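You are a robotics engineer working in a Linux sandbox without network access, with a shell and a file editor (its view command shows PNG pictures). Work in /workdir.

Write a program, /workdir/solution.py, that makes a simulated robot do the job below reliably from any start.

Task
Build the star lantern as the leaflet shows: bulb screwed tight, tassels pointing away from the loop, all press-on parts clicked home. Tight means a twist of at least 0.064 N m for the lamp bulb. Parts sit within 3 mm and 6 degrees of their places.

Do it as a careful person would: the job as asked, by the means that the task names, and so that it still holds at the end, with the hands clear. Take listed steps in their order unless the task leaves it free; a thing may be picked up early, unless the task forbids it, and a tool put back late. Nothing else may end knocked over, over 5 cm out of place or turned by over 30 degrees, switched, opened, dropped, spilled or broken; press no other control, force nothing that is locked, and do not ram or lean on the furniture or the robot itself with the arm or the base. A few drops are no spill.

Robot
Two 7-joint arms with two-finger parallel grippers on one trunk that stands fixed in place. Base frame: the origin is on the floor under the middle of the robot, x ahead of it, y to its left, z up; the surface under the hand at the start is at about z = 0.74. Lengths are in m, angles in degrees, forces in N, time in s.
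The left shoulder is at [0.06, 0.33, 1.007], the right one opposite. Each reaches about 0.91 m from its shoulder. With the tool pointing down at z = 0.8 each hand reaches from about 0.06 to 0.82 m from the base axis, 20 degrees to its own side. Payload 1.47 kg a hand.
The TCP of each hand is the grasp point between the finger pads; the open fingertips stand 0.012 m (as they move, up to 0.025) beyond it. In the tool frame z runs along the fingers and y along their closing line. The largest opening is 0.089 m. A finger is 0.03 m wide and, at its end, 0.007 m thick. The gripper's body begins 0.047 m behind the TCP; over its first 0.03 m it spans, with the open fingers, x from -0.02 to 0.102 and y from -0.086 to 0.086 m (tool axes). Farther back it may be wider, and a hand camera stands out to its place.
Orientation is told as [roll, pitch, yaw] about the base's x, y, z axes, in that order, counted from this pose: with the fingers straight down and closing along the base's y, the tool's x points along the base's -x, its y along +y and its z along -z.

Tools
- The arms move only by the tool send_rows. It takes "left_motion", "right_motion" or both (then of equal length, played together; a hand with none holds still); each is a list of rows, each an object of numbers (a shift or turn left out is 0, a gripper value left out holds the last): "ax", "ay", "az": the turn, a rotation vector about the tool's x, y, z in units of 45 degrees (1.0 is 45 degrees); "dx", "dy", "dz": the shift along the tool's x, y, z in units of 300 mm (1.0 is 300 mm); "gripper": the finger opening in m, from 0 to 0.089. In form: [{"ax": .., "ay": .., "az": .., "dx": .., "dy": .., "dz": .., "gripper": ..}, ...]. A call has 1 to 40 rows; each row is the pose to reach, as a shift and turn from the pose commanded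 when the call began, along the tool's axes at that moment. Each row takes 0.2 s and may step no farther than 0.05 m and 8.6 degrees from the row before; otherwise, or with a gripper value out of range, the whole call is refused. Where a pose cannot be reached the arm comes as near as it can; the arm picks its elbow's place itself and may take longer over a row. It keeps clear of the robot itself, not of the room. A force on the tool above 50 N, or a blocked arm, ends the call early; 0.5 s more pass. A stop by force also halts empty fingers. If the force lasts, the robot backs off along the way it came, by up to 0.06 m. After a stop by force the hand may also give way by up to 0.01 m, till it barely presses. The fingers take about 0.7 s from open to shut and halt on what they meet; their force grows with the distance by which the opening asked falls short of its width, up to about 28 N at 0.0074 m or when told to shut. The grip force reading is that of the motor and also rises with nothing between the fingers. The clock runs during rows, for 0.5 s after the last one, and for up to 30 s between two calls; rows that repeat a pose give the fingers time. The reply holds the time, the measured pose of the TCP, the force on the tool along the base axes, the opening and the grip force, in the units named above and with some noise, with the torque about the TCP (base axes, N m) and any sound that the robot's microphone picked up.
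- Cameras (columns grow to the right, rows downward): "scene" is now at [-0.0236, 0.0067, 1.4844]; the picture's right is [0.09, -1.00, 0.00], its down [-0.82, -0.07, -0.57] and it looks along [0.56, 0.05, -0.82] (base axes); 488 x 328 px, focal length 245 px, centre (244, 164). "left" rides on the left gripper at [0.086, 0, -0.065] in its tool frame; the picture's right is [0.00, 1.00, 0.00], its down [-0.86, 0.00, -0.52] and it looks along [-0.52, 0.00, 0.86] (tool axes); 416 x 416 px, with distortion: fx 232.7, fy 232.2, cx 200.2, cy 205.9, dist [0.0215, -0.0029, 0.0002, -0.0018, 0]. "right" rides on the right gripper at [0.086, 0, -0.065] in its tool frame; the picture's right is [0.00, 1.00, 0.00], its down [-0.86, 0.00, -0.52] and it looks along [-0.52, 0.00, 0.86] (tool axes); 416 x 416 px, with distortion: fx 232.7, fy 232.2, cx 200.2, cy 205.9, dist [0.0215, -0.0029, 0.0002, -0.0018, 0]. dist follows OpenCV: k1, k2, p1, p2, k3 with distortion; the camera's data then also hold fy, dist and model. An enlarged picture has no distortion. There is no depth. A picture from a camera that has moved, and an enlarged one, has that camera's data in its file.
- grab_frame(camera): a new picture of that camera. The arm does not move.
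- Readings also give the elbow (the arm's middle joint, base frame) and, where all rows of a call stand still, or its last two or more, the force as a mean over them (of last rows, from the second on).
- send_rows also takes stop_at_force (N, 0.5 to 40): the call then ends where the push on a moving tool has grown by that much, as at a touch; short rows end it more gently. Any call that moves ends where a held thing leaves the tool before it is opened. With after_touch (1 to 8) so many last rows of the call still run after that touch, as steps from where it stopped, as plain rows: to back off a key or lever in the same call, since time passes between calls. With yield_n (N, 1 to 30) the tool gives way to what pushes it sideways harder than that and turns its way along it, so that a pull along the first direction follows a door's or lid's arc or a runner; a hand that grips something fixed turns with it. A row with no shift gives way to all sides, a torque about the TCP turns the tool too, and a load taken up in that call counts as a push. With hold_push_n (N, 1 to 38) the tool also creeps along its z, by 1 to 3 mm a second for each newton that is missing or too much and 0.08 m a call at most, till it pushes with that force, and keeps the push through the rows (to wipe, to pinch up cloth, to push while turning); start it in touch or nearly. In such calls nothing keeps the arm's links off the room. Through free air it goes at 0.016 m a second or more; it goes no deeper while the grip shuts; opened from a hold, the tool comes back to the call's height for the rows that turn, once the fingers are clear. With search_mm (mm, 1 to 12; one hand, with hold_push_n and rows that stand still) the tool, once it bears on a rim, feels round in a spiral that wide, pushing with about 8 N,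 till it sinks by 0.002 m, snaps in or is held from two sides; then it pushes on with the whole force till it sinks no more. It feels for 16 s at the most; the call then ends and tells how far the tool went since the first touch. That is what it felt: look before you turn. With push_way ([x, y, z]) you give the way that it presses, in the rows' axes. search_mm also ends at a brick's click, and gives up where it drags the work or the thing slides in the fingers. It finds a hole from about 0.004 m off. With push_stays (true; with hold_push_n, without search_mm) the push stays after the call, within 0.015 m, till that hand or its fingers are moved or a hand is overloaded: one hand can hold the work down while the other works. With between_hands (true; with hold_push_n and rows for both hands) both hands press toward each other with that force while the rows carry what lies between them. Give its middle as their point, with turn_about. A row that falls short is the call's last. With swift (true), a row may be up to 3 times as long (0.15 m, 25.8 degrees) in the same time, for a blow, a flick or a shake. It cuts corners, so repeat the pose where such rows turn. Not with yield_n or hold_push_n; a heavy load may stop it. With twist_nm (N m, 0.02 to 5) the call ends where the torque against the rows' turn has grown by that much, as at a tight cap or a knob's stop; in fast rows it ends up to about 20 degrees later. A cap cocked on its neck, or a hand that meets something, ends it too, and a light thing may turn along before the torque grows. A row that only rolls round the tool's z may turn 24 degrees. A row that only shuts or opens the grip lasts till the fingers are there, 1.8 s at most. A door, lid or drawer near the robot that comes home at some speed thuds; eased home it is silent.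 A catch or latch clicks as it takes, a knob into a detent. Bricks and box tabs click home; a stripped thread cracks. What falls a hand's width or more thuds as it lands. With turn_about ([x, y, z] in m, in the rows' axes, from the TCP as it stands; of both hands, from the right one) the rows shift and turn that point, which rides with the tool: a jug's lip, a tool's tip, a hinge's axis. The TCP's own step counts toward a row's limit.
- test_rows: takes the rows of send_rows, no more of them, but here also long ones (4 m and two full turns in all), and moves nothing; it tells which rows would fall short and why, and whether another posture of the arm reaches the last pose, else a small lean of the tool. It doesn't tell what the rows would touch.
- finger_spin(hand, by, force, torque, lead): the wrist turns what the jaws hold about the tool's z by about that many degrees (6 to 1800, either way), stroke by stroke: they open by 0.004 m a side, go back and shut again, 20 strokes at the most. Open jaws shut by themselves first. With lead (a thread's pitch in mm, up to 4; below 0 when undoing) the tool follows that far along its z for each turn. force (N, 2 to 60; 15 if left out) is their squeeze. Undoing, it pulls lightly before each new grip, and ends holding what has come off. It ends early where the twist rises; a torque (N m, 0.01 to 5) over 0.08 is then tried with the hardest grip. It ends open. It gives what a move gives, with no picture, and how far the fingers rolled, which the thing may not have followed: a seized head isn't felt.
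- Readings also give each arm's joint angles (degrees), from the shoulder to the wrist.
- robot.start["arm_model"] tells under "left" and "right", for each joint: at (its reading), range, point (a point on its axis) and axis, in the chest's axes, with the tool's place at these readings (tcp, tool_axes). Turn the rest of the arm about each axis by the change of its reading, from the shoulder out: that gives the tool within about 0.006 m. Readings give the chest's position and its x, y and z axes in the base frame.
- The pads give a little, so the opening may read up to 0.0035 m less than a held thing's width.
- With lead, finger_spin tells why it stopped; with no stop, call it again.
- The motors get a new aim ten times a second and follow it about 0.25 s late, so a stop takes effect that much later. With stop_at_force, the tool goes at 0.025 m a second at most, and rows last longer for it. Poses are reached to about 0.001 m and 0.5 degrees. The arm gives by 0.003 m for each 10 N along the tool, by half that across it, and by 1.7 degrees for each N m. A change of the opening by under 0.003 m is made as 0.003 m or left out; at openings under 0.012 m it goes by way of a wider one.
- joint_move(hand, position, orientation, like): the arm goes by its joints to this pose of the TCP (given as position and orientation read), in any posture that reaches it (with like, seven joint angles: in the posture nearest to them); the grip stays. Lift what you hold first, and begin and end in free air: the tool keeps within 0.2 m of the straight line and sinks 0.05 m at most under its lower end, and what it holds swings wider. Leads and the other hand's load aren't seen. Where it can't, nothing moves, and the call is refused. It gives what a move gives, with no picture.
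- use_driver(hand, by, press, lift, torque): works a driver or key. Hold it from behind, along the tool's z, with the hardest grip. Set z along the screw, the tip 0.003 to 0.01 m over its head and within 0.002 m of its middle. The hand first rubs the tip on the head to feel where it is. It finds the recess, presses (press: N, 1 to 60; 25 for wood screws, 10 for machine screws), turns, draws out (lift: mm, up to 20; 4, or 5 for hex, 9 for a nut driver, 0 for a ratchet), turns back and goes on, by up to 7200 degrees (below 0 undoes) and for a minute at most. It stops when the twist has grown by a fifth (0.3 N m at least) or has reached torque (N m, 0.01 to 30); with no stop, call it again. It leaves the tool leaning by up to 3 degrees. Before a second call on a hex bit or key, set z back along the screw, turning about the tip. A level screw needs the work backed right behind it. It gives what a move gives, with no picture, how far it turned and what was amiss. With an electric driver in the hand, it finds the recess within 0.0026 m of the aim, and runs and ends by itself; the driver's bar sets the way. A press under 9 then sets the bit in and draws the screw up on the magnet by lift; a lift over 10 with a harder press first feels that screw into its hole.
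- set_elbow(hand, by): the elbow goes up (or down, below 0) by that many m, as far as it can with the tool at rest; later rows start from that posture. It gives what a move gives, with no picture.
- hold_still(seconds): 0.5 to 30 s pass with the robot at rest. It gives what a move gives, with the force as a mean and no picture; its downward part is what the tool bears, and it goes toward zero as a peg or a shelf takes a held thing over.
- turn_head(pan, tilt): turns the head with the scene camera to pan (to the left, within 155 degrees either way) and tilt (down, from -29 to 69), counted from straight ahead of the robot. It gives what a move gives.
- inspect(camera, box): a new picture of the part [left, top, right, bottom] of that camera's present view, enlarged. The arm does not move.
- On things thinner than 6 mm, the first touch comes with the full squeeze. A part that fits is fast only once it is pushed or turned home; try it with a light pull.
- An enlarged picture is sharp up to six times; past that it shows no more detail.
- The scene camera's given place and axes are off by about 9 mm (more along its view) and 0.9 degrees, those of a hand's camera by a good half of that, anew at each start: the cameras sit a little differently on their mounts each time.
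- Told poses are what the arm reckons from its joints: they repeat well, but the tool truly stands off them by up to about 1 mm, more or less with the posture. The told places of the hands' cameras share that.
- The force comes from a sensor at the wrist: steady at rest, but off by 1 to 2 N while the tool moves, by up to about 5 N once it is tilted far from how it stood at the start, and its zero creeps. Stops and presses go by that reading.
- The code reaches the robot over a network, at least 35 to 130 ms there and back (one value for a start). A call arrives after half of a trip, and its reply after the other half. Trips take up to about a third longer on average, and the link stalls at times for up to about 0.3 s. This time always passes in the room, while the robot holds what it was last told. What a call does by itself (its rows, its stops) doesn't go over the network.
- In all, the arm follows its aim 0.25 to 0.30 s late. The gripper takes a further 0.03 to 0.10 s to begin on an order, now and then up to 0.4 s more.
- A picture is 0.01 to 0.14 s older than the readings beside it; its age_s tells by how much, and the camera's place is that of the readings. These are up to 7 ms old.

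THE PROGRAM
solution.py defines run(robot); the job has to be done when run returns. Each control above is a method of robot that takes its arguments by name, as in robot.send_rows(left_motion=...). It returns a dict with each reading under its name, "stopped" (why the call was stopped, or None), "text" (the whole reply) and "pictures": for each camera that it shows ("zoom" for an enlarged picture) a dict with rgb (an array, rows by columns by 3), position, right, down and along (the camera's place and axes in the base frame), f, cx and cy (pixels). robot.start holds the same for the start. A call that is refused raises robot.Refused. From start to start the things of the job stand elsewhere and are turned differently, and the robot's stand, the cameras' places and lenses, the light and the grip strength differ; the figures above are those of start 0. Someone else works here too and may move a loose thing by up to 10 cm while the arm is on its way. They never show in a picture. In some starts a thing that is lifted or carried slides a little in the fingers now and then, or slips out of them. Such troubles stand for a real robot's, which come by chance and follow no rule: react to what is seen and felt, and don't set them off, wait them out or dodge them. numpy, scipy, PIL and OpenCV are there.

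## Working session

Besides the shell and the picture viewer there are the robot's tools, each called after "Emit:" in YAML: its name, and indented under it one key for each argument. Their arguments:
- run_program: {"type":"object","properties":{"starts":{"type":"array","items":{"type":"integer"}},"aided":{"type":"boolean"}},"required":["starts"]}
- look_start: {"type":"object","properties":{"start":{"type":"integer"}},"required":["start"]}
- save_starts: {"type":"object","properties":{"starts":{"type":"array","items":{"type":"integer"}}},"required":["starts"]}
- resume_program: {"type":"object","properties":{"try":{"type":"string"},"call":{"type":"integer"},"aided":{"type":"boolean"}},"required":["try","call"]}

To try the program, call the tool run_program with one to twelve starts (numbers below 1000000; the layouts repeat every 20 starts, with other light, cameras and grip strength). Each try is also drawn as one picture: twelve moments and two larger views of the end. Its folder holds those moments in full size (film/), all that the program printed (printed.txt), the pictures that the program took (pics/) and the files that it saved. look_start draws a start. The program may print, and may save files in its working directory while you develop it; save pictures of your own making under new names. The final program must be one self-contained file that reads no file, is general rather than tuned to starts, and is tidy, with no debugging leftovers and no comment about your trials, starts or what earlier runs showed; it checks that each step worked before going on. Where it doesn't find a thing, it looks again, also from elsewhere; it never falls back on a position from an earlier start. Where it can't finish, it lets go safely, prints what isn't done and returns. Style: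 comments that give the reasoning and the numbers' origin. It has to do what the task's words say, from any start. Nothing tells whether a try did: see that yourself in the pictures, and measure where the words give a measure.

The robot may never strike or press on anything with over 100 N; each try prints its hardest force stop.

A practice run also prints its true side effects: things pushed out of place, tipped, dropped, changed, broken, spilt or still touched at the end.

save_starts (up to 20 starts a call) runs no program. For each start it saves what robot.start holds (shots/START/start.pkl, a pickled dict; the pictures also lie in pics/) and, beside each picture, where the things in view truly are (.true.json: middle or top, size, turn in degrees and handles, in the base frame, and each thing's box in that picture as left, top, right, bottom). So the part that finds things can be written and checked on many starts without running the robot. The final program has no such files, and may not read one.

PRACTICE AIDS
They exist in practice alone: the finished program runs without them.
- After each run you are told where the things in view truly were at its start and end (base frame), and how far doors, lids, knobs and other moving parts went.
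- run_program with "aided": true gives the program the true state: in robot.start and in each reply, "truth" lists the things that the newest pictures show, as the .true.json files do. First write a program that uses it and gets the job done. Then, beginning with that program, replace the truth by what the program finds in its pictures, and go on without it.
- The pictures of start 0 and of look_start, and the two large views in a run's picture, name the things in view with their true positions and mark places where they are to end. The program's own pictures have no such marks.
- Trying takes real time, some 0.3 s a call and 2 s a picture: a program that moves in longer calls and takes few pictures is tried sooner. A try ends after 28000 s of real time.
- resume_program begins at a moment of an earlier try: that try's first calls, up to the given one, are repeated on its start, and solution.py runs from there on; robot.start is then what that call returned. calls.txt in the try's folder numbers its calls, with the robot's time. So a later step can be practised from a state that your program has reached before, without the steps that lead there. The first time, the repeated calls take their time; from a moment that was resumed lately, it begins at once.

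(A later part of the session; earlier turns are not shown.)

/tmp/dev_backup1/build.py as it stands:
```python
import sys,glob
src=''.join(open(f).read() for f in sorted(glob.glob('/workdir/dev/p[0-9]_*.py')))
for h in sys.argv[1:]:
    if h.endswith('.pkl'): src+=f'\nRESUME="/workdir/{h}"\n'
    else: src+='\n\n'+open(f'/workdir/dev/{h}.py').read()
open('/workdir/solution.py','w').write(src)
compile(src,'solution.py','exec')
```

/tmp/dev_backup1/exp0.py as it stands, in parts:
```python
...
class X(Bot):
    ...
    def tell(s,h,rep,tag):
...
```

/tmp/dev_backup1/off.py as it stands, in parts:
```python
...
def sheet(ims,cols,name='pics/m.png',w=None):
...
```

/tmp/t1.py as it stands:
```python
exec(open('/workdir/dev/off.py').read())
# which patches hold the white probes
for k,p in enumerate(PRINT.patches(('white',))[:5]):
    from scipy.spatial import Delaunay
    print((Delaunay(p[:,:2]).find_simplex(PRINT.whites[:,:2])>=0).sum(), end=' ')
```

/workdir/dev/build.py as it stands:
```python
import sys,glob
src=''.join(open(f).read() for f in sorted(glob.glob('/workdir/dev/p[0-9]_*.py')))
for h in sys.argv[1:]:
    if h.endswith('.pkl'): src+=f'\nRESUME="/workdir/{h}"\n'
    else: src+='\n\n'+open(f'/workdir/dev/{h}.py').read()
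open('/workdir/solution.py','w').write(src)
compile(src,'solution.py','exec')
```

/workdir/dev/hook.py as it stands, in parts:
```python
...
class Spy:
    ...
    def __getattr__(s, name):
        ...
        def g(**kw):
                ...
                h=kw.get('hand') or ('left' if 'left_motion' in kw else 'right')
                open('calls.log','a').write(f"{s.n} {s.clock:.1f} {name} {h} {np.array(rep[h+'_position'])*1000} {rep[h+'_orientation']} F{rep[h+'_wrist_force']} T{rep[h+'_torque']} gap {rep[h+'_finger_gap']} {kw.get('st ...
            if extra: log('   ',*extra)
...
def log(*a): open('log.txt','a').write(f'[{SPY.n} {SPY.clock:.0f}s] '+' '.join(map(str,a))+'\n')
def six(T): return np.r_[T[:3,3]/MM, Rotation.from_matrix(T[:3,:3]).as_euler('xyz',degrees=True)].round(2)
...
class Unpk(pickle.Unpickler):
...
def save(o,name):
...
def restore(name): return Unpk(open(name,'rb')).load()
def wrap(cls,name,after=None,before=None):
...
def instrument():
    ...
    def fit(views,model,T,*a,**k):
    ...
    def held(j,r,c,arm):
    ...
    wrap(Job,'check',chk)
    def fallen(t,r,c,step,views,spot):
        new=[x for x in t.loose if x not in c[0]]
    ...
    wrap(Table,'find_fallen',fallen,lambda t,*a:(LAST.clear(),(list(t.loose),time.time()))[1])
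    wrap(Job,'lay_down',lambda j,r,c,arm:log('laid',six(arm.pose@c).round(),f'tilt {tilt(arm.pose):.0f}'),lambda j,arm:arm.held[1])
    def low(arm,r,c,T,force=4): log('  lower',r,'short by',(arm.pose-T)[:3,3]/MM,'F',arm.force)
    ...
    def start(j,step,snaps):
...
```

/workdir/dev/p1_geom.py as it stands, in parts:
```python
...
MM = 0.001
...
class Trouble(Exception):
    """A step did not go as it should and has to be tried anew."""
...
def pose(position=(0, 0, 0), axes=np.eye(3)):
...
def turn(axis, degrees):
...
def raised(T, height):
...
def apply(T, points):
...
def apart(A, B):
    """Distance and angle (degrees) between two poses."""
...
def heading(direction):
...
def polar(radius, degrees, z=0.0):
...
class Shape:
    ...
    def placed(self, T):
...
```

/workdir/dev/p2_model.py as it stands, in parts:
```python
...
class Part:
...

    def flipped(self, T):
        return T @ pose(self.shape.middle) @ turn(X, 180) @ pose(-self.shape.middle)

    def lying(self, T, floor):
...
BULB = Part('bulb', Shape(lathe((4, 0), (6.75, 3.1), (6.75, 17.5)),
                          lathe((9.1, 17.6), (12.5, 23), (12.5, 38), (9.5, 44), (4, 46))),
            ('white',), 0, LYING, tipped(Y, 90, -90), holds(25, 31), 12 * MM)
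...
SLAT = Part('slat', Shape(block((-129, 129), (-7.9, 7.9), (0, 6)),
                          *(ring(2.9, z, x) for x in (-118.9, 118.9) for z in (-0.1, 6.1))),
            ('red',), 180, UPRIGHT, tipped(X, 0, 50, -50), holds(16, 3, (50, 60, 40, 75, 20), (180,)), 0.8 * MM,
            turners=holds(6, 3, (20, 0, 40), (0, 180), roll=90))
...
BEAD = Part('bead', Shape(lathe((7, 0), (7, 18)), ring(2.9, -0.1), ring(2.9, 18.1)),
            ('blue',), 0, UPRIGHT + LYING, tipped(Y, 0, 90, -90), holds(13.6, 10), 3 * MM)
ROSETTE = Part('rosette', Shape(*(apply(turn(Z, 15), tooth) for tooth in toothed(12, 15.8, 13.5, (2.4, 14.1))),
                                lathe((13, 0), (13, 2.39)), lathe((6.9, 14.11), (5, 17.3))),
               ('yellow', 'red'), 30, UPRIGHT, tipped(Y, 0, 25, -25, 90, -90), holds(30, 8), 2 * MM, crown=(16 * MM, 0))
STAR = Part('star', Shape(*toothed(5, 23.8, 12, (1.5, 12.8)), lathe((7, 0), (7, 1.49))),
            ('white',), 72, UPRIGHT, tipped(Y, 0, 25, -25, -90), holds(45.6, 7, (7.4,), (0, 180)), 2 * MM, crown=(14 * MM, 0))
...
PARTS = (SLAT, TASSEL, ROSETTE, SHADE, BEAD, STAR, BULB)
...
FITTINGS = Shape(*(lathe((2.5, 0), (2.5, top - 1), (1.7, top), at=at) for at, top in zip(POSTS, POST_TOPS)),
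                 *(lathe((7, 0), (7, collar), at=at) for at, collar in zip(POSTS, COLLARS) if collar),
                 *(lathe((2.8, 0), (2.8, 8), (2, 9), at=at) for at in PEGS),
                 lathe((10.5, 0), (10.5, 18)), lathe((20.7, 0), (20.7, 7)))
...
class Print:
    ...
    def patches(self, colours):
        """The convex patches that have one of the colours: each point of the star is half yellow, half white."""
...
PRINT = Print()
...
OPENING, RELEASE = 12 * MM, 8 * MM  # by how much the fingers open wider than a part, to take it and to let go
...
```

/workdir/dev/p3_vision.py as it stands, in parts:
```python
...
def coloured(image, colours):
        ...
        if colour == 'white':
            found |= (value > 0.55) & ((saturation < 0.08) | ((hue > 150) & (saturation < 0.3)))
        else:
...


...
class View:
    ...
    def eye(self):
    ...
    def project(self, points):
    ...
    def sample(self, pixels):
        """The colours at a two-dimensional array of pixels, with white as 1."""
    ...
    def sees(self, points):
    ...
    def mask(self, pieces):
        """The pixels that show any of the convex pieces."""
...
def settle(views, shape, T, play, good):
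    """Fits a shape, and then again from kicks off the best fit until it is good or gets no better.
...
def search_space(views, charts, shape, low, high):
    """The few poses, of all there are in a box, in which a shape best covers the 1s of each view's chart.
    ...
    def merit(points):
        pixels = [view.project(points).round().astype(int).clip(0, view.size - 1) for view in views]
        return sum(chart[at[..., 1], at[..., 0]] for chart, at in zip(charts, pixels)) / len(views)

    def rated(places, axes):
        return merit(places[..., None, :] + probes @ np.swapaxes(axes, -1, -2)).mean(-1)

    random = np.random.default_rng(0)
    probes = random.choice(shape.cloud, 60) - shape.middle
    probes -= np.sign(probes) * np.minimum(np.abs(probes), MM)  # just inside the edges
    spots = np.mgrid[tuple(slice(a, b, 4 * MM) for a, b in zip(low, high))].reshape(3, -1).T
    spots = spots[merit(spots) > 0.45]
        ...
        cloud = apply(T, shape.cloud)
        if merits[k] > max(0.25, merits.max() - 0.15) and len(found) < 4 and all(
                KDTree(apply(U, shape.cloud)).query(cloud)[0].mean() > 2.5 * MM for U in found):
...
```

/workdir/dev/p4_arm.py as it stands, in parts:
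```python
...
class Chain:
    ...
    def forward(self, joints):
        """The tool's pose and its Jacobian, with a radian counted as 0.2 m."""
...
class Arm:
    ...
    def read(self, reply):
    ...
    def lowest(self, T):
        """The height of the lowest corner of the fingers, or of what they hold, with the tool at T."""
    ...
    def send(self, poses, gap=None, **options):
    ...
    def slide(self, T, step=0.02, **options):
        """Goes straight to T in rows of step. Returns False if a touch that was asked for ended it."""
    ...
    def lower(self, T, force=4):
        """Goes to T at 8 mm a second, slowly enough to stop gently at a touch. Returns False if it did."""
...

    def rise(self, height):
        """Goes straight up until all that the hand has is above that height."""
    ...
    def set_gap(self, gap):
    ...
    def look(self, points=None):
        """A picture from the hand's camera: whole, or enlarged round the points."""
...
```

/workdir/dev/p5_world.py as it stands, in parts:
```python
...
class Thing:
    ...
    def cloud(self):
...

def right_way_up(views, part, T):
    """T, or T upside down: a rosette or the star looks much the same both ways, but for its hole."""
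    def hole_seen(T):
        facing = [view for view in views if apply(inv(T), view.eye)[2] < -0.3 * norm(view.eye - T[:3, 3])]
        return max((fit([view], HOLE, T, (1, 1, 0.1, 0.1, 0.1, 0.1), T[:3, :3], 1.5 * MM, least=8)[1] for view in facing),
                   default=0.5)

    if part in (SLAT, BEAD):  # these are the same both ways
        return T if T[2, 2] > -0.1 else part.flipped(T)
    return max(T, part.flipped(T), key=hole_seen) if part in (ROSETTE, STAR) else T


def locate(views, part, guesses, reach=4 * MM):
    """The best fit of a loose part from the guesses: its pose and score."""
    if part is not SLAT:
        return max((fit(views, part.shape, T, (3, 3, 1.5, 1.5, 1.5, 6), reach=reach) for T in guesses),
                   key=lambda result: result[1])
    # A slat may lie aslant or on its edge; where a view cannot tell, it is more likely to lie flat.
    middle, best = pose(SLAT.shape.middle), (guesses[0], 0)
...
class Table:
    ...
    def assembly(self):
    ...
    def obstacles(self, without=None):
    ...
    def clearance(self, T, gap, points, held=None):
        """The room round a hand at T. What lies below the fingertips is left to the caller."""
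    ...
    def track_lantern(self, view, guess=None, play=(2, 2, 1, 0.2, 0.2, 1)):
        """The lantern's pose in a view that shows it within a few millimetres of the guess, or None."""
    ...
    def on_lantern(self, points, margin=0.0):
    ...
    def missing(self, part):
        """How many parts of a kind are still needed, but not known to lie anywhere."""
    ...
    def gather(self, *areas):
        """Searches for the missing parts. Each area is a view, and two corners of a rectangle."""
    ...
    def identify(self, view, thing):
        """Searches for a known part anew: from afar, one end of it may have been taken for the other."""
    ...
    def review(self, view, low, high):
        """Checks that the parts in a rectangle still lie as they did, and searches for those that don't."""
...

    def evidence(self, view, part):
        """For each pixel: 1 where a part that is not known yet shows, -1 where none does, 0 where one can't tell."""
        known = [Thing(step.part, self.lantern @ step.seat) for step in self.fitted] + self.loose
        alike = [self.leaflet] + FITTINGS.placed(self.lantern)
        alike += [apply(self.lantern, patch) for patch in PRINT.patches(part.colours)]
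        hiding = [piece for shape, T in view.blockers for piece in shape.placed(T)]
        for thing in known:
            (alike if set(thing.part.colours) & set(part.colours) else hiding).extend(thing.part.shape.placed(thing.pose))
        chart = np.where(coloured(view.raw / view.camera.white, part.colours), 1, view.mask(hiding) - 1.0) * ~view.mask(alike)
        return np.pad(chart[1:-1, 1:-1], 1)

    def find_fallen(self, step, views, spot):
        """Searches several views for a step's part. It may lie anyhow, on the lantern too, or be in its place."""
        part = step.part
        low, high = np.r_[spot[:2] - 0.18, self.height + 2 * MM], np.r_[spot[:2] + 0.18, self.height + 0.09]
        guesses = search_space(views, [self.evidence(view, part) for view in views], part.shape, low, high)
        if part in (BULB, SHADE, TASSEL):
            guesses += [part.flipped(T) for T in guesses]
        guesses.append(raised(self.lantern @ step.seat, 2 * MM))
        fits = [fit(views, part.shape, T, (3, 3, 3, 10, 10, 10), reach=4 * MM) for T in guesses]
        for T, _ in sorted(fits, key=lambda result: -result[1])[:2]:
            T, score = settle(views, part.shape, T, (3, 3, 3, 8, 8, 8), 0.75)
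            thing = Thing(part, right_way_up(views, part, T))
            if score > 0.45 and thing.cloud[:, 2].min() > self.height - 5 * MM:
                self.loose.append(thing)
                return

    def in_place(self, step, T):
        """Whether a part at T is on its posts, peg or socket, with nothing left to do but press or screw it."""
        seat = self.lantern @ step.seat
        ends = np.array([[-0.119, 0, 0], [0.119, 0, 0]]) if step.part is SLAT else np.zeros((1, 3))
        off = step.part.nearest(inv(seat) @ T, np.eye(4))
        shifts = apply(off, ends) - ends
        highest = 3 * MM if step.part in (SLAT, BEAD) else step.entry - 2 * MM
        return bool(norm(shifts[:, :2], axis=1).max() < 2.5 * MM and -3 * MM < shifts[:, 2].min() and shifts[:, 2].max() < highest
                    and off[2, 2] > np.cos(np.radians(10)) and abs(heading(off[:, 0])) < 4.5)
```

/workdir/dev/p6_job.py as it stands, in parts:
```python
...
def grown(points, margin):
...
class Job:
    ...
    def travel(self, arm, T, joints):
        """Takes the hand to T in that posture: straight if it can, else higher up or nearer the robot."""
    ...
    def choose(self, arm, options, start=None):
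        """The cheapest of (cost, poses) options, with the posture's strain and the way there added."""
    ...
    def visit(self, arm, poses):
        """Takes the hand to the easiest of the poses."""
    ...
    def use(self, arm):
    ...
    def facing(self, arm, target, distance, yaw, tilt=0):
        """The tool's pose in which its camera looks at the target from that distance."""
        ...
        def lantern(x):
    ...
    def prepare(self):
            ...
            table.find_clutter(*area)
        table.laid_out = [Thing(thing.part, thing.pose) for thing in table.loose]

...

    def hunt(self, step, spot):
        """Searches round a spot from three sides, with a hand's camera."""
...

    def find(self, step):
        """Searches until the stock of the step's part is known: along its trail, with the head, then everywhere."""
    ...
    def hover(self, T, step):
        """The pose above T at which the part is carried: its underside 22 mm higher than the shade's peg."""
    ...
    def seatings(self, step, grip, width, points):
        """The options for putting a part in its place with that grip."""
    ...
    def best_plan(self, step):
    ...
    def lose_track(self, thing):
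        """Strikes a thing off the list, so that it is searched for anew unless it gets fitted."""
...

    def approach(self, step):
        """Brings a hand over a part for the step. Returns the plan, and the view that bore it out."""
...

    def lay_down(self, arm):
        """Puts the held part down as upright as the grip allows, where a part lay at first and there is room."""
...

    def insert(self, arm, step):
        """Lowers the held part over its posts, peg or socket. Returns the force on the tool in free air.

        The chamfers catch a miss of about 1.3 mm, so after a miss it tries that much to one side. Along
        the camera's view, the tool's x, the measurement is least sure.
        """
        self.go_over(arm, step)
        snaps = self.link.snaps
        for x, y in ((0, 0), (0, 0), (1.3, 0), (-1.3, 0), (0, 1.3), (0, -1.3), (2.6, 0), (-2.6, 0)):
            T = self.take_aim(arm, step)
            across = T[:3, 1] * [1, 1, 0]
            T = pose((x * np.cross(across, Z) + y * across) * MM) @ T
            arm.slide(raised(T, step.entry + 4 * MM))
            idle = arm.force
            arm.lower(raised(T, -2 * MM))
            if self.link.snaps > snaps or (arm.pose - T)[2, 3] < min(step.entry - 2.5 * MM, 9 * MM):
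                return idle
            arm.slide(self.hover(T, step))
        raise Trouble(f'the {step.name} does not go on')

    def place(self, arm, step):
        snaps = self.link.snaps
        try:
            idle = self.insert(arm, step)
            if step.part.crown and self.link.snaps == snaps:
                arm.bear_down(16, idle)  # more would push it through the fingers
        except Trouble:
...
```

```bash
cd /workdir; cat > dev/ed.py <<'EOF'
def sub(f,a,b):
    f='/workdir/dev/'+f; s=open(f).read(); assert s.count(a)==1,(f,a[:60],s.count(a)); open(f,'w').write(s.replace(a,b))
def between(f,a,b,new):
    f='/workdir/dev/'+f; s=open(f).read(); assert s.count(a)==1,(f,a,s.count(a)); i=s.index(a); j=s.index(b,i+1); open(f,'w').write(s[:i]+new+s[j:])
P1,P2,P3,P4,P5,P6,H='p1_geom.py p2_model.py p3_vision.py p4_arm.py p5_world.py p6_job.py hook.py'.split()
EOF
python - <<'EOF'
exec(open('/workdir/dev/ed.py').read())
sub(P3,"(saturation < 0.08) |","(saturation < 0.055) |")
sub(P3,"""    def rated(places, axes):
        return merit(places[..., None, :] + probes @ np.swapaxes(axes, -1, -2)).mean(-1)
""","""    def rated(places, axes):
        points = places[..., None, :] + probes @ np.swapaxes(axes, -1, -2)
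        return np.where(points[..., 2] > low[2], merit(points), -1).mean(-1)
""")
sub(P2,"""    def flipped(self, T):
        return T @ pose(self.shape.middle) @ turn(X, 180) @ pose(-self.shape.middle)
""","""    def flipped(self, T, axis=X, degrees=180):
        return T @ pose(self.shape.middle) @ turn(axis, degrees) @ pose(-self.shape.middle)

    def levelled(self, T):
        \"\"\"T turned the short way so that one of its sides is down, and then tipped onto each of the others.\"\"\"
        up = max((side * axis for axis in (X, Y, Z) for side in (1, -1)), key=lambda axis: T[2, :3] @ axis)
        hinge = np.cross(up, T[2, :3])
        T = self.flipped(T, hinge / (norm(hinge) + 1e-9), np.degrees(np.arcsin(norm(hinge))))
        return [T] + [self.flipped(T, axis, degrees) for axis in (X, Y) for degrees in (90, 180, 270)]
""")
between(P5,"def right_way_up","def locate",'''def right_way_up(views, part, T):
    """T, or T upside down: a rosette or the star has much the same outline both ways, but its hole is dark."""
    def hole_seen(T):
        spots = apply(T, [polar(r, a) * MM for r in (0.7, 1.5, 5) for a in range(0, 360, 30)])
        darkness = []
        for view in views:
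            if apply(inv(T), view.eye)[2] < -0.4 * norm(view.eye - T[:3, 3]) and view.sees(spots).all():
                colours = view.sample(view.project(spots)[None])
                dome = coloured(colours, ('red',)).mean()  # a rosette's top
                darkness.append(1 - np.percentile(colours[0, :24, 0], 20) / np.median(colours[0, 24:, 0]) - dome)
        return max(darkness, default=0.12)

    if part in (SLAT, BEAD):  # these are the same both ways
        return T if T[2, 2] > -0.1 else part.flipped(T)
    return max(T, part.flipped(T), key=hole_seen) if part in (ROSETTE, STAR) else T


''')
between(P5,"    def evidence(self","    def in_place",'''    def evidence(self, view, part):
        """For each pixel: 1 where a part that is not known yet shows, -1 where none does, 0 where one can't tell."""
        known = [Thing(step.part, self.lantern @ step.seat) for step in self.fitted] + self.loose
        alike = [self.leaflet] + FITTINGS.placed(self.lantern)
        alike += [apply(self.lantern, patch) for patch in PRINT.patches(part.colours)]
        hiding = [piece for shape, T in view.blockers for piece in shape.placed(T)]
        for thing in known:
            (alike if set(thing.part.colours) & set(part.colours) else hiding).extend(thing.part.shape.placed(thing.pose))
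        chart = np.where(coloured(view.raw / view.camera.white, part.colours), 1, view.mask(hiding) - 1.0) * ~view.mask(alike)
        # A patch that is far too large for the part, such as a pale floor, tells nothing.
        _, labels, stats, _ = cv2.connectedComponentsWithStats(cv2.morphologyEx(np.uint8(chart > 0), cv2.MORPH_OPEN, np.ones((3, 3))))
        largest = 1.5 * norm(np.ptp(part.shape.corners, axis=0)) * view.focal / (view.eye[2] - self.height)
        chart[(stats[:, 2:4].max(1) > largest)[labels] & (labels > 0)] = 0
        return np.pad(chart[1:-1, 1:-1], 1)

    def find_fallen(self, part, views, spot, reach, hints):
        """Searches several views round a spot for a part that may lie anyhow, on the lantern too.

        hints are poses worth trying. Returns the likeliest thing and its score.
        """
        def showing(T):
            return [view for view in views if view.sees(apply(T, part.shape.cloud)).mean() > 0.5]

        def plausible(T):
            inner = apply(T, part.shape.middle + 0.85 * (part.shape.cloud - part.shape.middle))
            colour = np.array([view.chart(part.colours, inner[None]) for view in showing(T)])
            return len(colour) > 1 and colour.sum() > 0 and inner[:, 2].min() > self.height - 3 * MM

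        low, high = np.r_[spot[:2] - reach, self.height - MM], np.r_[spot[:2] + reach, self.height + 0.09]
        guesses = search_space(views, [self.evidence(view, part) for view in views], part.shape, low, high)
        guesses += [U for T in guesses[:2] for U in part.levelled(T)] + hints
        fits = [fit(showing(T), part.shape, T, (3, 3, 3, 8, 8, 8), reach=4 * MM) for T in guesses if len(showing(T)) > 1]
        fits = sorted((result for result in fits if plausible(result[0])), key=lambda result: -result[1])
        fits = [settle(showing(T), part.shape, T, (3, 3, 3, 6, 6, 6), 0.75) for T, _ in fits[:1 + (len(fits) and fits[0][1] < 0.7)]]
        T, score = max((result for result in fits if plausible(result[0])), key=lambda result: result[1], default=(np.eye(4), 0))
        return Thing(part, right_way_up(views, part, T)), score

''')
between(P6,"    def hunt(self","    def find(self",'''    def views_round(self, spot, reach):
        """Pictures from three sides, by a hand's camera, of what lies within reach of a spot."""
        table, views = self.table, []
        spot = np.r_[spot[:2], table.height + 0.02]
        arm = min(self.arms, key=lambda arm: norm(arm.shoulder - spot))
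        self.use(arm)
        arm.set_gap(0.089)
        for side in heading(spot - arm.shoulder) + np.array([70, 180, 290]):
            try:
                self.visit(arm, [self.facing(arm, spot, distance, side + yaw, lean) for distance in (0.23, 0.28)
                                 for yaw in (0, 25, -25) for lean in (0, 15, -15)])
            except Trouble:
                continue
            view = arm.look(grown(spot, reach))
            T = table.track_lantern(view) if table.on_lantern(spot, 0.03) else None
            if T is not None:  # the lantern ties the views together better than the joints do
                view.told = table.lantern @ inv(T) @ view.told
            view.blockers += table.assembly()
            views.append(view)
        return views

    def hunt(self, step, spot):
        """Searches round a spot for the step's part, and looks closer at what seems to be it."""
        table, part = self.table, step.part
        seat, views = raised(table.lantern @ step.seat, 2 * MM), self.views_round(spot, 0.2)
        if len(views) > 1:
            thing, score = table.find_fallen(part, views, spot, 0.18, [seat])
            if 0.35 < score < 0.8:
                reach = norm(np.ptp(thing.cloud, axis=0)) / 2 + 0.03
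                closer = self.views_round(thing.middle, reach)
                if len(closer) > 1:
                    thing, score = table.find_fallen(part, closer, thing.middle, reach, [seat, thing.pose])
            if score > 0.5:
                table.loose.append(thing)
        table.gather(*((view, spot - 0.15, spot + 0.15) for view in views))

''')
sub(P6,"""        table.laid_out = [""","""        for corner in np.array([[0.3, -0.5, 0], [0.3, 0.5, 0]]):  # the shoulders hide these from the head
            if any(table.missing(part) for part in PARTS if (part is SLAT) == (corner[1] > 0)):
                table.gather(*((view, corner - 0.18, corner + 0.18) for view in self.views_round(corner, 0.2)))
        table.laid_out = [""")
between(P6,"    def approach(self","    def lay_down",'''    def holds_good(self, plan, before):
        """Whether a plan still suits its thing, which was thought to lie at before."""
        table, thing = self.table, plan.thing
        distance, angle = apart(before, thing.pose)
        room = table.clearance(thing.pose @ plan.grip, plan.width + OPENING, table.obstacles(without=thing))
        return thing in table.loose and distance < 0.02 and angle < 15 and room > -MM

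    def approach(self, step):
        """Brings a hand close over a part for the step, looking twice on the way down. Returns the plan."""
        table, part = self.table, step.part
        for _ in range(5):
            self.free_hands()
            self.find(step)
            plan = self.best_plan(step)
            arm, thing = plan.arm, plan.thing
            self.use(arm)
            arm.set_gap(plan.width + OPENING)
            self.travel(arm, plan.lookout, plan.joints)
            before, near = thing.pose, thing.middle
            self.stock, self.trail = len(table.known(part)), [near]
            reach = np.array([0.15, 0.15, 0]) if part is SLAT else np.array([0.1, 0.1, 0])
            wide = arm.look(np.array([near + reach * [x, y, 0] for x in (-1, 1) for y in (-1, 1)]))
            wide.blockers += table.assembly()
            table.review(wide, near - 1.4 * reach, near + 1.4 * reach)
            if thing in table.loose and part is not SLAT:
                table.identify(wide, thing)
            if not self.holds_good(plan, before):
                continue
            T = thing.pose @ plan.grip
            arm.slide(raised(T, 0.1))
            arm.slide(raised(T, thing.cloud[:, 2].max() + 0.02 - arm.lowest(T)))
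            close = arm.look(grown(thing.cloud, 8 * MM))
            close.blockers += table.assembly()
            thing.pose, score = locate([wide, close], part, [thing.pose], 2 * MM)
            if score < 0.45:
                table.loose.remove(thing)
            elif self.holds_good(plan, before):
                return plan
        raise Trouble(f'the {part.name} does not lie as it seemed')

    def take(self, step):
        plan = self.approach(step)
        arm, thing, part = plan.arm, plan.thing, step.part
        self.lose_track(thing)
        T = thing.pose @ plan.grip
        arm.slide(raised(T, thing.cloud[:, 2].max() + 5 * MM - arm.lowest(T)))
        if not arm.lower(T):
            if (arm.pose - T)[2, 3] > 3 * MM:
                raise Trouble(f'the fingers met something beside the {part.name}')
            arm.slide(raised(T, (arm.pose - T)[2, 3] + MM))  # they were on the table
        arm.set_gap(0)
        if abs(arm.gap - plan.width + 1.5 * MM) > 3.5 * MM:
            arm.set_gap(plan.width + OPENING)
            raise Trouble(f'the fingers missed the {part.name}')
        grip = inv(arm.pose) @ thing.pose
        grip[1, 3] = inv(plan.grip)[1, 3]  # the pads draw the part to the middle between them
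        arm.held, arm.trail, self.origin = (part, grip), self.trail, thing.pose
        arm.slide(raised(arm.aim, 0.07))
        if not plan.direct:
            raise Trouble(f'the {part.name} has to be turned over first')
        return arm

''')
between(P6,"    def insert(self","    def place(self",'''    def insert(self, arm, step):
        """Lowers the held part over its posts, peg or socket. Returns the force on the tool in free air.

        A part with one hole feels for it if it lands on the rim. A slat has to meet two posts at once:
        after a miss it is measured anew, and then also tried a little to each side.
        """
        def entered():
            return self.link.snaps > snaps or (arm.pose - T)[2, 3] < min(step.entry - 2.5 * MM, 9 * MM)

        snaps = self.link.snaps
        for x, y in ((0, 0), (0, 0), (1, 0), (-1, 0), (0, 1), (0, -1), (2, 0), (-2, 0))[:8 if step.part is SLAT else 4]:
            self.go_over(arm, step)
            T = self.take_aim(arm, step)
            across = T[:3, 1] * [1, 1, 0]
            T = pose((x * np.cross(across, Z) + y * across) * MM) @ T
            arm.slide(raised(T, step.entry + 4 * MM))
            idle = arm.force
            arm.lower(raised(T, -2 * MM))
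            if not entered() and step.part is not SLAT and (arm.pose - T)[2, 3] < step.entry + 3 * MM:
                arm.feel_for_hole()
            if entered():
                return idle
            arm.slide(self.hover(T, step))
        raise Trouble(f'the {step.name} does not go on')

''')
sub(P4,"    def rise(self",'''    def feel_for_hole(self):
        """Feels round in a spiral, pushing straight down, until the held part sinks."""
        self.send([self.aim] * 3, hold_push_n=9, search_mm=4, push_way=(-self.aim[2, :3]).tolist())
        self.aim = self.pose

    def rise(self''')
between(H,"    def fallen(t","    wrap(Job,'lay_down'",'''    def fallen(t,r,c,part,views,spot,reach,hints):
        log('hunt',part.name,(spot/MM).round(),len(views),'views ->',six(r[0].pose).round(),'in place' if t.in_place(SPY.step,r[0].pose) else '',f'best {r[1]:.2f} cpu {time.time()-c:.1f}')
        save((t,part,views,spot,reach,hints,r),f'h{SPY.n:03d}.pkl')
    wrap(Table,'find_fallen',fallen,lambda t,*a:time.time())
    wrap(Arm,'feel_for_hole',lambda a,r,c:log('search',*((a.pose-c[0])[:3,3]/MM).round(1),f'F{a.force[2]:.0f} {SPY.clock-c[1]:.0f}s',(a.stopped or '')[:90]),lambda a:(a.pose,SPY.clock))
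''')
sub(H,"""{(rep['stopped'] or '')[:170]}""","""{(rep['stopped'] or '')[:170]} {rep['text'][:400]*('search_mm' in kw)!r}""")
EOF
cat > /tmp/t3.py <<'EOF'
exec(open('/workdir/dev/off.py').read())
for f in sys.argv[1:]:
    t,step,views,spot,new=restore(f); part=step.part
    for x in new: t.loose.remove(x)
    t0=time.time(); th,s=t.find_fallen(part,views,spot,.18,[raised(t.lantern@step.seat,.002)])
    print(f[5:],part.name,six(th.pose).round(),round(s,2),round(time.time()-t0,1))
EOF
python /tmp/t3.py runs/032_start4/h0{47,59,77,87}.pkl runs/032_start[02]/h*pkl; python dev/build.py && python /tmp/t1.py
```

```text
032_start4/h047.pkl bulb [ 196. -471.  746.   -2.  -13.   80.] 0.21 7.6
032_start4/h059.pkl bulb [ 256. -636.  753.  -92.    0.  -56.] 0.38 9.5
032_start4/h077.pkl bulb [478. -94. 750.  12. -13.  -1.] 0.51 9.0
032_start4/h087.pkl bulb [0. 0. 0. 0. 0. 0.] 0 6.2
032_start0/h162.pkl slat [488. 416. 753.  -1.  -0. 180.] 0.91 3.5
032_start0/h426.pkl tassel [ 439. -370.  747.   -1.    1.  178.] 0.72 30.9
032_start2/h081.pkl shade [ 282. -379.  764.   94.   86.   19.] 0.85 4.0
032_start2/h144.pkl shade [ 393. -182.  740.    0.    0.  176.] 0.85 4.1
032_start2/h201.pkl slat [ 460.  244.  739.   -1.    0. -179.] 0.84 2.8
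4 4 4 4 4 
```

```bash
cd /workdir; python - <<'EOF'
exec(open('/workdir/dev/off.py').read())
ims=[]
for f in ('047','077'):
    t,step,views,spot,new=restore(f'runs/032_start4/h{f}.pkl')
    for x in new: t.loose.remove(x)
    for v in views:
        e=t.evidence(v,step.part); ev=np.dstack([((e+1)*127).astype(np.uint8)]*3)
        ims.append((0.5*ev+0.5*v.raw).astype(np.uint8))
sheet(ims,3,w=380)
EOF
```

```text
(no output)
```

View /workdir/pics/m.png

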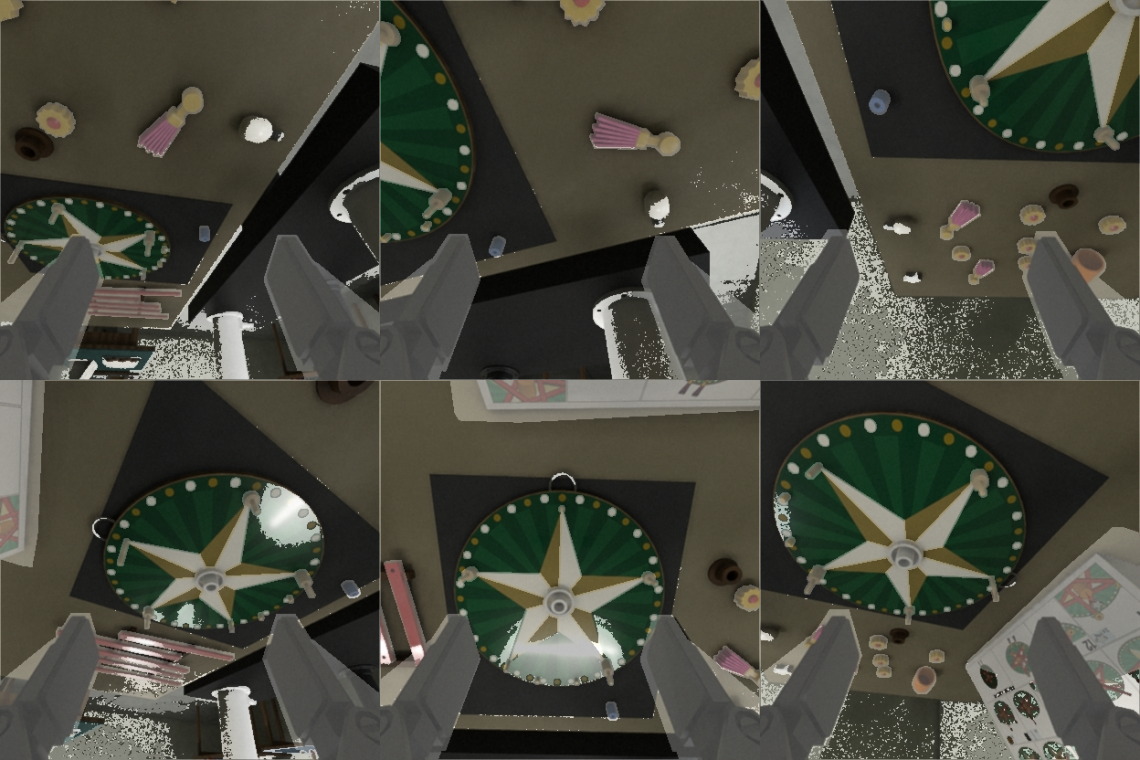

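```bash
cd /workdir; python - <<'EOF'
exec(open('/workdir/dev/ed.py').read())
sub(P3,"""        return np.where(points[..., 2] > low[2], merit(points), -1).mean(-1)
""","""        return np.where(points[..., 2] > low[2], merit(points).clip(-0.45) ** 3, -0.5).mean(-1)
""")
sub(P3,"""    probes = random.choice(shape.cloud, 60) - shape.middle
    probes -= np.sign(probes) * np.minimum(np.abs(probes), MM)  # just inside the edges
""","""    probes = (random.choice(shape.cloud, 80) - shape.middle) * random.uniform(0.5, 2, (80, 1)).clip(0, 1)
    probes -= np.sign(probes) * np.minimum(np.abs(probes), MM)  # inside the shape, most of them just so
""")
sub(P3,"merits[k] > max(0.25, merits.max() - 0.15)","merits[k] > max(0.1, merits.max() - 0.15)")
between(P5,"        chart = np.where(coloured(view.raw","    def in_place",'''        found = np.uint8(coloured(view.raw / view.camera.white, part.colours) & ~view.mask(alike))
        _, labels, stats, _ = cv2.connectedComponentsWithStats(cv2.morphologyEx(found, cv2.MORPH_OPEN, np.ones((3, 3))))
        # Specks tell nothing, nor do patches far too large for the part, such as a pale floor or glare.
        largest = 1.5 * norm(np.ptp(part.shape.corners, axis=0)) * view.focal / (view.eye[2] - self.height)
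        fitting = (stats[:, 2:4].max(1) < largest)[labels] & (labels > 0)
        return np.pad(np.where(fitting, 1, (found | view.mask(alike + hiding)) - 1.0)[1:-1, 1:-1], 1)

    def find_fallen(self, part, views, spot, reach, seat=None):
        """Searches several views round a spot for a part that may lie anyhow, or in its seat.

        Returns the likeliest thing and its score.
        """
        def fitted(T, method, *arguments):
            showing = [view for view in views if view.sees(apply(T, shape.cloud)).mean() > 0.4]
            if len(showing) < 2:
                return T, 0
            T, score = method(showing, shape, T, *arguments)
            inner = apply(T, shape.middle + 0.85 * (shape.cloud - shape.middle))
            colour = sum(view.chart(part.colours, inner[None]).mean() for view in showing) / len(showing)
            return T, score * (colour > (-0.5 if part is BULB else 0) and inner[:, 2].min() > self.height - 3 * MM)

        shape = part.shape
        low, high = np.r_[spot[:2] - reach, self.height - MM], np.r_[spot[:2] + reach, self.height + 0.09]
        guesses = search_space(views, [self.evidence(view, part) for view in views], shape, low, high)
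        if part is BULB:  # only its globe is white, which leaves open where the screw points
            guesses = [pose(apply(T, 30 * MM * Z)) @ turn(Z, angle) @ turn(Y, 90) @ pose(-30 * MM * Z)
                       for T in guesses[:2] for angle in range(0, 360, 20)]
        else:
            guesses += [U for T in guesses[:2] for U in part.levelled(T)]
        fits = sorted((fitted(T, fit, (3, 3, 3, 8, 8, 8), np.eye(3), 4 * MM) for T in guesses), key=lambda result: -result[1])
        fits = [fitted(T, settle, (3, 3, 3, 6, 6, 6), 0.7) for T, score in fits[:2] if score > max(0.2, fits[0][1] - 0.1)]
        if seat is not None:
            fits += [fitted(raised(seat, height), fit, (0.5, 0.5, 2, 1, 1, 3)) for height in (0, 4 * MM)]
        T, score = max(fits, key=lambda result: result[1], default=(np.eye(4), 0))
        return Thing(part, right_way_up(views, part, T)), score

''')
between(P6,"        seat, views = raised(","        table.gather(*((view, spot - 0.15",'''        seat, views = table.lantern @ step.seat, self.views_round(spot, 0.2)
        seat = seat if norm(spot - seat[:3, 3]) < 0.12 else None
        thing, score = table.find_fallen(part, views, spot, 0.18, seat)
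        if 0.3 < score < 0.8:
            reach = norm(np.ptp(thing.cloud, axis=0)) / 2 + 0.03
            thing, score = table.find_fallen(part, self.views_round(thing.middle, reach), thing.middle, reach, seat)
        if score > 0.5:
            table.loose.append(thing)
''')
sub(P3,"for chart, at in zip(charts, pixels)) / len(views)","for chart, at in zip(charts, pixels)) / len(views)")
sub(P5,"""        guesses = search_space(views, [self.evidence(view, part) for view in views], shape, low, high)
""","""        guesses = search_space(views, [self.evidence(view, part) for view in views], shape, low, high) if views else []
""")
sub(H,"reach,hints):","reach,hints=None):")
EOF
sed -i 's/,\[raised(t.lantern@step.seat,.002)\])/,t.lantern@step.seat)/' /tmp/t3.py; python /tmp/t3.py runs/032_start4/h0{47,59,77,87}.pkl runs/032_start[02]/h*pkl
```

```text
032_start4/h047.pkl bulb [ 251. -396.  752.  100.   89.   98.] 0.77 4.5
032_start4/h059.pkl bulb [ 313. -606.  755. -175.   86.   30.] 0.4 14.8
032_start4/h077.pkl bulb [ 472. -100.  753.    0.   -0.    0.] 0.42 0.2
032_start4/h087.pkl bulb [ 472. -100.  753.    0.    0.    0.] 0.32 0.2
032_start0/h162.pkl slat [488. 416. 753.  -1.  -0. 180.] 0.91 3.6
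032_start0/h426.pkl tassel [ 439. -370.  747.   -1.    1.  178.] 0.72 11.7
032_start2/h081.pkl shade [ 282. -379.  764.  -90.  -52. -164.] 0.85 4.3
032_start2/h144.pkl shade [ 393. -182.  740.    0.   -0.  -43.] 0.85 4.4
032_start2/h201.pkl slat [460. 244. 739.   1.  -0.   1.] 0.83 12.0
```

```bash
cd /workdir; tail -1 runs/032_start4/log.txt; cat > dev/inj.py <<'EOF'
# dev only: provoked misses and drops, to practise the recovery
def inject():
    rng=np.random.default_rng(int(abs(SPY.start['left_position'][0])*1e6)+SPY.start['pictures']['scene']['rgb'].sum()%1000); done=set()
    ota=Job.take_aim
    def take_aim(j,arm,step):
        T=ota(j,arm,step)
        if step not in done and step.part is not SLAT and rng.random()<P_OFF:
            done.add(step); d=polar(rng.uniform(1,2.2),rng.uniform(0,360)); log('INJECT off',d.round(1)[:2]); T=pose(d*MM)@T
        return T
    Job.take_aim=take_aim
    ogo=Job.go_over; dropped=set()
    def go_over(j,arm,step):
        first=step not in dropped; dropped.add(step)
        if not(first and rng.random()<P_DROP.get(step.part.name,P_DROP['*'])): return ogo(j,arm,step)
        q0=arm.joints.copy(); u=min(1,rng.uniform(0.1,1.4))
        _,poses,q1=j.choose(arm,j.seatings(step,inv(arm.held[1]),arm.gap,j.table.obstacles()))
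        q=q0+(q1-q0)*u; T=arm.chain.forward(q)[0]
        if u==1 or T[0,3]<0.33 or T[0,3]>0.68: ogo(j,arm,step)
        else:
            try: j.travel(arm,T,q)
            except Trouble: ogo(j,arm,step)
        log('INJECT drop',(arm.pose[:3,3]/MM).round()); arm.send([arm.aim]*3,min(.089,arm.gap+.014)); arm.send([arm.aim],0)
    Job.go_over=go_over
EXTRA.append(inject)
EOF
cat > dev/cfg.py <<'EOF'
P_OFF=0.8; P_DROP={'*':0}
EOF
python dev/build.py hook inj cfg
```

```text
[937 2078s] end real 2248
```

Emit:
run_program:
  starts: [3,4,5]
  aided: true

```text
start 3: the program ran to its end; ended at 966 s after 388 calls; force stops 0; side effects: none; picture: runs/033_start3/film.png
truly, at the start (base frame, m): lantern back middle [0.479, -0.043, 0.766], turned -167.0 degrees; star slat middle [0.429, 0.177, 0.757], turned 0.0 degrees; star slat middle [0.436, 0.218, 0.757], turned 0.0 degrees; star slat middle [0.437, 0.265, 0.757], turned 0.0 degrees; star slat middle [0.391, 0.301, 0.757], turned 0.0 degrees; star slat middle [0.396, 0.375, 0.755], turned -15.0 degrees; spacer bead middle [0.286, -0.282, 0.749], turned 66.0 degrees; rosette middle [0.29, -0.446, 0.748], turned -170.0 degrees; rosette middle [0.454, -0.314, 0.748], turned -126.0 degrees; rosette middle [0.563, -0.518, 0.748], turned 90.0 degrees; rosette middle [0.506, -0.481, 0.748], turned 169.0 degrees; rosette middle [0.257, -0.127, 0.75], turned -99.0 degrees; lamp bulb middle [0.278, -0.346, 0.752], turned 154.0 degrees; lamp shade middle [0.408, -0.449, 0.764], turned -140.0 degrees; centre star middle [0.352, -0.539, 0.747], turned -62.0 degrees; tassel middle [0.646, -0.37, 0.749], turned 28.0 degrees
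truly, at the end (base frame, m): lantern back middle [0.478, -0.044, 0.766], turned -169.0 degrees; star slat middle [0.514, -0.038, 0.753], turned -97.0 degrees; star slat middle [0.448, -0.007, 0.759], turned 47.0 degrees; star slat middle [0.483, -0.072, 0.765], turned -168.0 degrees; star slat middle [0.492, 0.001, 0.771], turned -25.0 degrees; star slat middle [0.396, 0.376, 0.754], turned -21.0 degrees; rosette middle [0.454, -0.314, 0.748], turned -126.0 degrees; rosette middle [0.563, -0.518, 0.748], turned 90.0 degrees; rosette middle [0.506, -0.481, 0.748], turned 169.0 degrees; rosette middle [0.257, -0.127, 0.75], turned -99.0 degrees; lamp shade middle [0.476, -0.034, 0.782], turned 132.0 degrees; centre star middle [0.352, -0.539, 0.747], turned -62.0 degrees; tassel middle [0.646, -0.37, 0.749], turned 28.0 degrees; tassel middle [0.581, -0.289, 0.749], turned -175.0 degrees
slat 4: no way to the place of the slat 4
slat 5: no way to take a slat
slat 5: no way to take a slat
slat 5: the fingers missed the slat
slat 5: no way to take a slat
slat 5: the slat does not lie as it seemed
slat 5: no way to take a slat
slat 5: the slat does not lie as it seemed
slat 5: no way to take a slat
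slat 5: the slat does not lie as it seemed
slat 5: no way to take a slat
Not done: slat 5, rosette 1, rosette 2, rosette 3, rosette 4, rosette 5, star, tassel 1, tassel 2

start 4: the program ran to its end; ended at 867 s after 465 calls; force stops 0; side effects: none; picture: runs/033_start4/film.png
truly, at the start (base frame, m): lantern back middle [0.482, -0.099, 0.766], turned -90.0 degrees; star slat middle [0.395, 0.105, 0.757], turned 6.0 degrees; star slat middle [0.498, 0.162, 0.757], turned 3.0 degrees; star slat middle [0.437, 0.215, 0.757], turned 0.0 degrees; star slat middle [0.429, 0.259, 0.757], turned 0.0 degrees; star slat middle [0.397, 0.319, 0.757], turned 1.0 degrees; spacer bead middle [0.278, -0.19, 0.751], turned 127.0 degrees; rosette middle [0.507, -0.46, 0.748], turned -142.0 degrees; rosette middle [0.529, -0.534, 0.748], turned 98.0 degrees; rosette middle [0.385, -0.495, 0.748], turned 17.0 degrees; rosette middle [0.624, -0.389, 0.748], turned 49.0 degrees; rosette middle [0.484, -0.365, 0.748], turned 55.0 degrees; lamp bulb middle [0.273, -0.396, 0.752], turned 178.0 degrees; lamp shade middle [0.635, -0.516, 0.764], turned -83.0 degrees; centre star middle [0.277, -0.619, 0.747], turned 109.0 degrees; tassel middle [0.434, -0.582, 0.749], turned 164.0 degrees
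truly, at the end (base frame, m): lantern back middle [0.483, -0.101, 0.766], turned -90.0 degrees; star slat middle [0.485, -0.064, 0.753], turned -18.0 degrees; star slat middle [0.441, -0.124, 0.759], turned -54.0 degrees; star slat middle [0.511, -0.101, 0.765], turned 90.0 degrees; star slat middle [0.484, -0.137, 0.777], turned -162.0 degrees; star slat middle [0.441, -0.077, 0.771], turned -126.0 degrees; spacer bead middle [0.598, -0.101, 0.765], turned -150.0 degrees; rosette middle [0.51, -0.22, 0.777], turned -120.0 degrees; rosette middle [0.371, -0.174, 0.789], turned 120.0 degrees; rosette middle [0.511, 0.018, 0.783], turned 30.0 degrees; rosette middle [0.371, -0.027, 0.77], turned 150.0 degrees; rosette middle [0.597, -0.101, 0.789], turned 90.0 degrees; lamp shade middle [0.472, -0.101, 0.782], turned 105.0 degrees; centre star middle [0.47, -0.102, 0.812], turned 125.0 degrees; tassel middle [0.309, -0.13, 0.753], turned -90.0 degrees; tassel middle [0.309, -0.07, 0.753], turned -90.0 degrees
slat 5: no way to take a slat
The lantern is built.

start 5: the program ran to its end; ended at 899 s after 520 calls; force stops 0; side effects: none; picture: runs/033_start5/film.png
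truly, at the start (base frame, m): lantern back middle [0.49, 0.001, 0.766], turned -89.0 degrees; star slat middle [0.432, 0.198, 0.752], turned -3.0 degrees; star slat middle [0.44, 0.254, 0.757], turned 1.0 degrees; star slat middle [0.424, 0.299, 0.757], turned 0.0 degrees; star slat middle [0.433, 0.351, 0.757], turned -6.0 degrees; star slat middle [0.471, 0.454, 0.743], turned 3.0 degrees; spacer bead middle [0.588, -0.19, 0.749], turned -110.0 degrees; rosette middle [0.381, -0.219, 0.748], turned -144.0 degrees; rosette middle [0.583, -0.261, 0.748], turned -167.0 degrees; rosette middle [0.454, -0.203, 0.748], turned 57.0 degrees; rosette middle [0.296, 0.085, 0.75], turned -166.0 degrees; rosette middle [0.454, -0.433, 0.748], turned 4.0 degrees; lamp bulb middle [0.245, -0.122, 0.752], turned 93.0 degrees; lamp shade middle [0.384, -0.316, 0.764], turned 47.0 degrees; centre star middle [0.564, -0.415, 0.747], turned -124.0 degrees; tassel middle [0.28, -0.32, 0.749], turned 83.0 degrees
truly, at the end (base frame, m): lantern back middle [0.485, -0.002, 0.766], turned -90.0 degrees; star slat middle [0.487, 0.034, 0.753], turned 162.0 degrees; star slat middle [0.443, -0.025, 0.759], turned -54.0 degrees; star slat middle [0.513, -0.002, 0.765], turned -90.0 degrees; star slat middle [0.443, 0.02, 0.771], turned -126.0 degrees; star slat middle [0.486, -0.039, 0.777], turned 18.0 degrees; spacer bead middle [0.599, -0.002, 0.765], turned -141.0 degrees; rosette middle [0.513, -0.121, 0.777], turned -149.0 degrees; rosette middle [0.513, 0.117, 0.783], turned -90.0 degrees; rosette middle [0.373, 0.072, 0.77], turned 61.0 degrees; rosette middle [0.599, -0.002, 0.789], turned 60.0 degrees; rosette middle [0.373, -0.075, 0.789], turned 30.0 degrees; lamp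 bulb middle [0.474, -0.002, 0.774], turned -178.0 degrees; lamp shade middle [0.474, -0.002, 0.782], turned -148.0 degrees; centre star middle [0.477, -0.002, 0.812], turned -91.0 degrees; tassel middle [0.312, 0.028, 0.753], turned -90.0 degrees
bulb: joint_move was refused: it found no way there; nothing moved
bulb: joint_move was refused: it found no way there; nothing moved
shade: the shade slipped out of the fingers
shade: the right arm could not follow: stopped in row 1 (right hand): the held thing left the tool; the commanded pose is now the measured one
The lantern is built.
```

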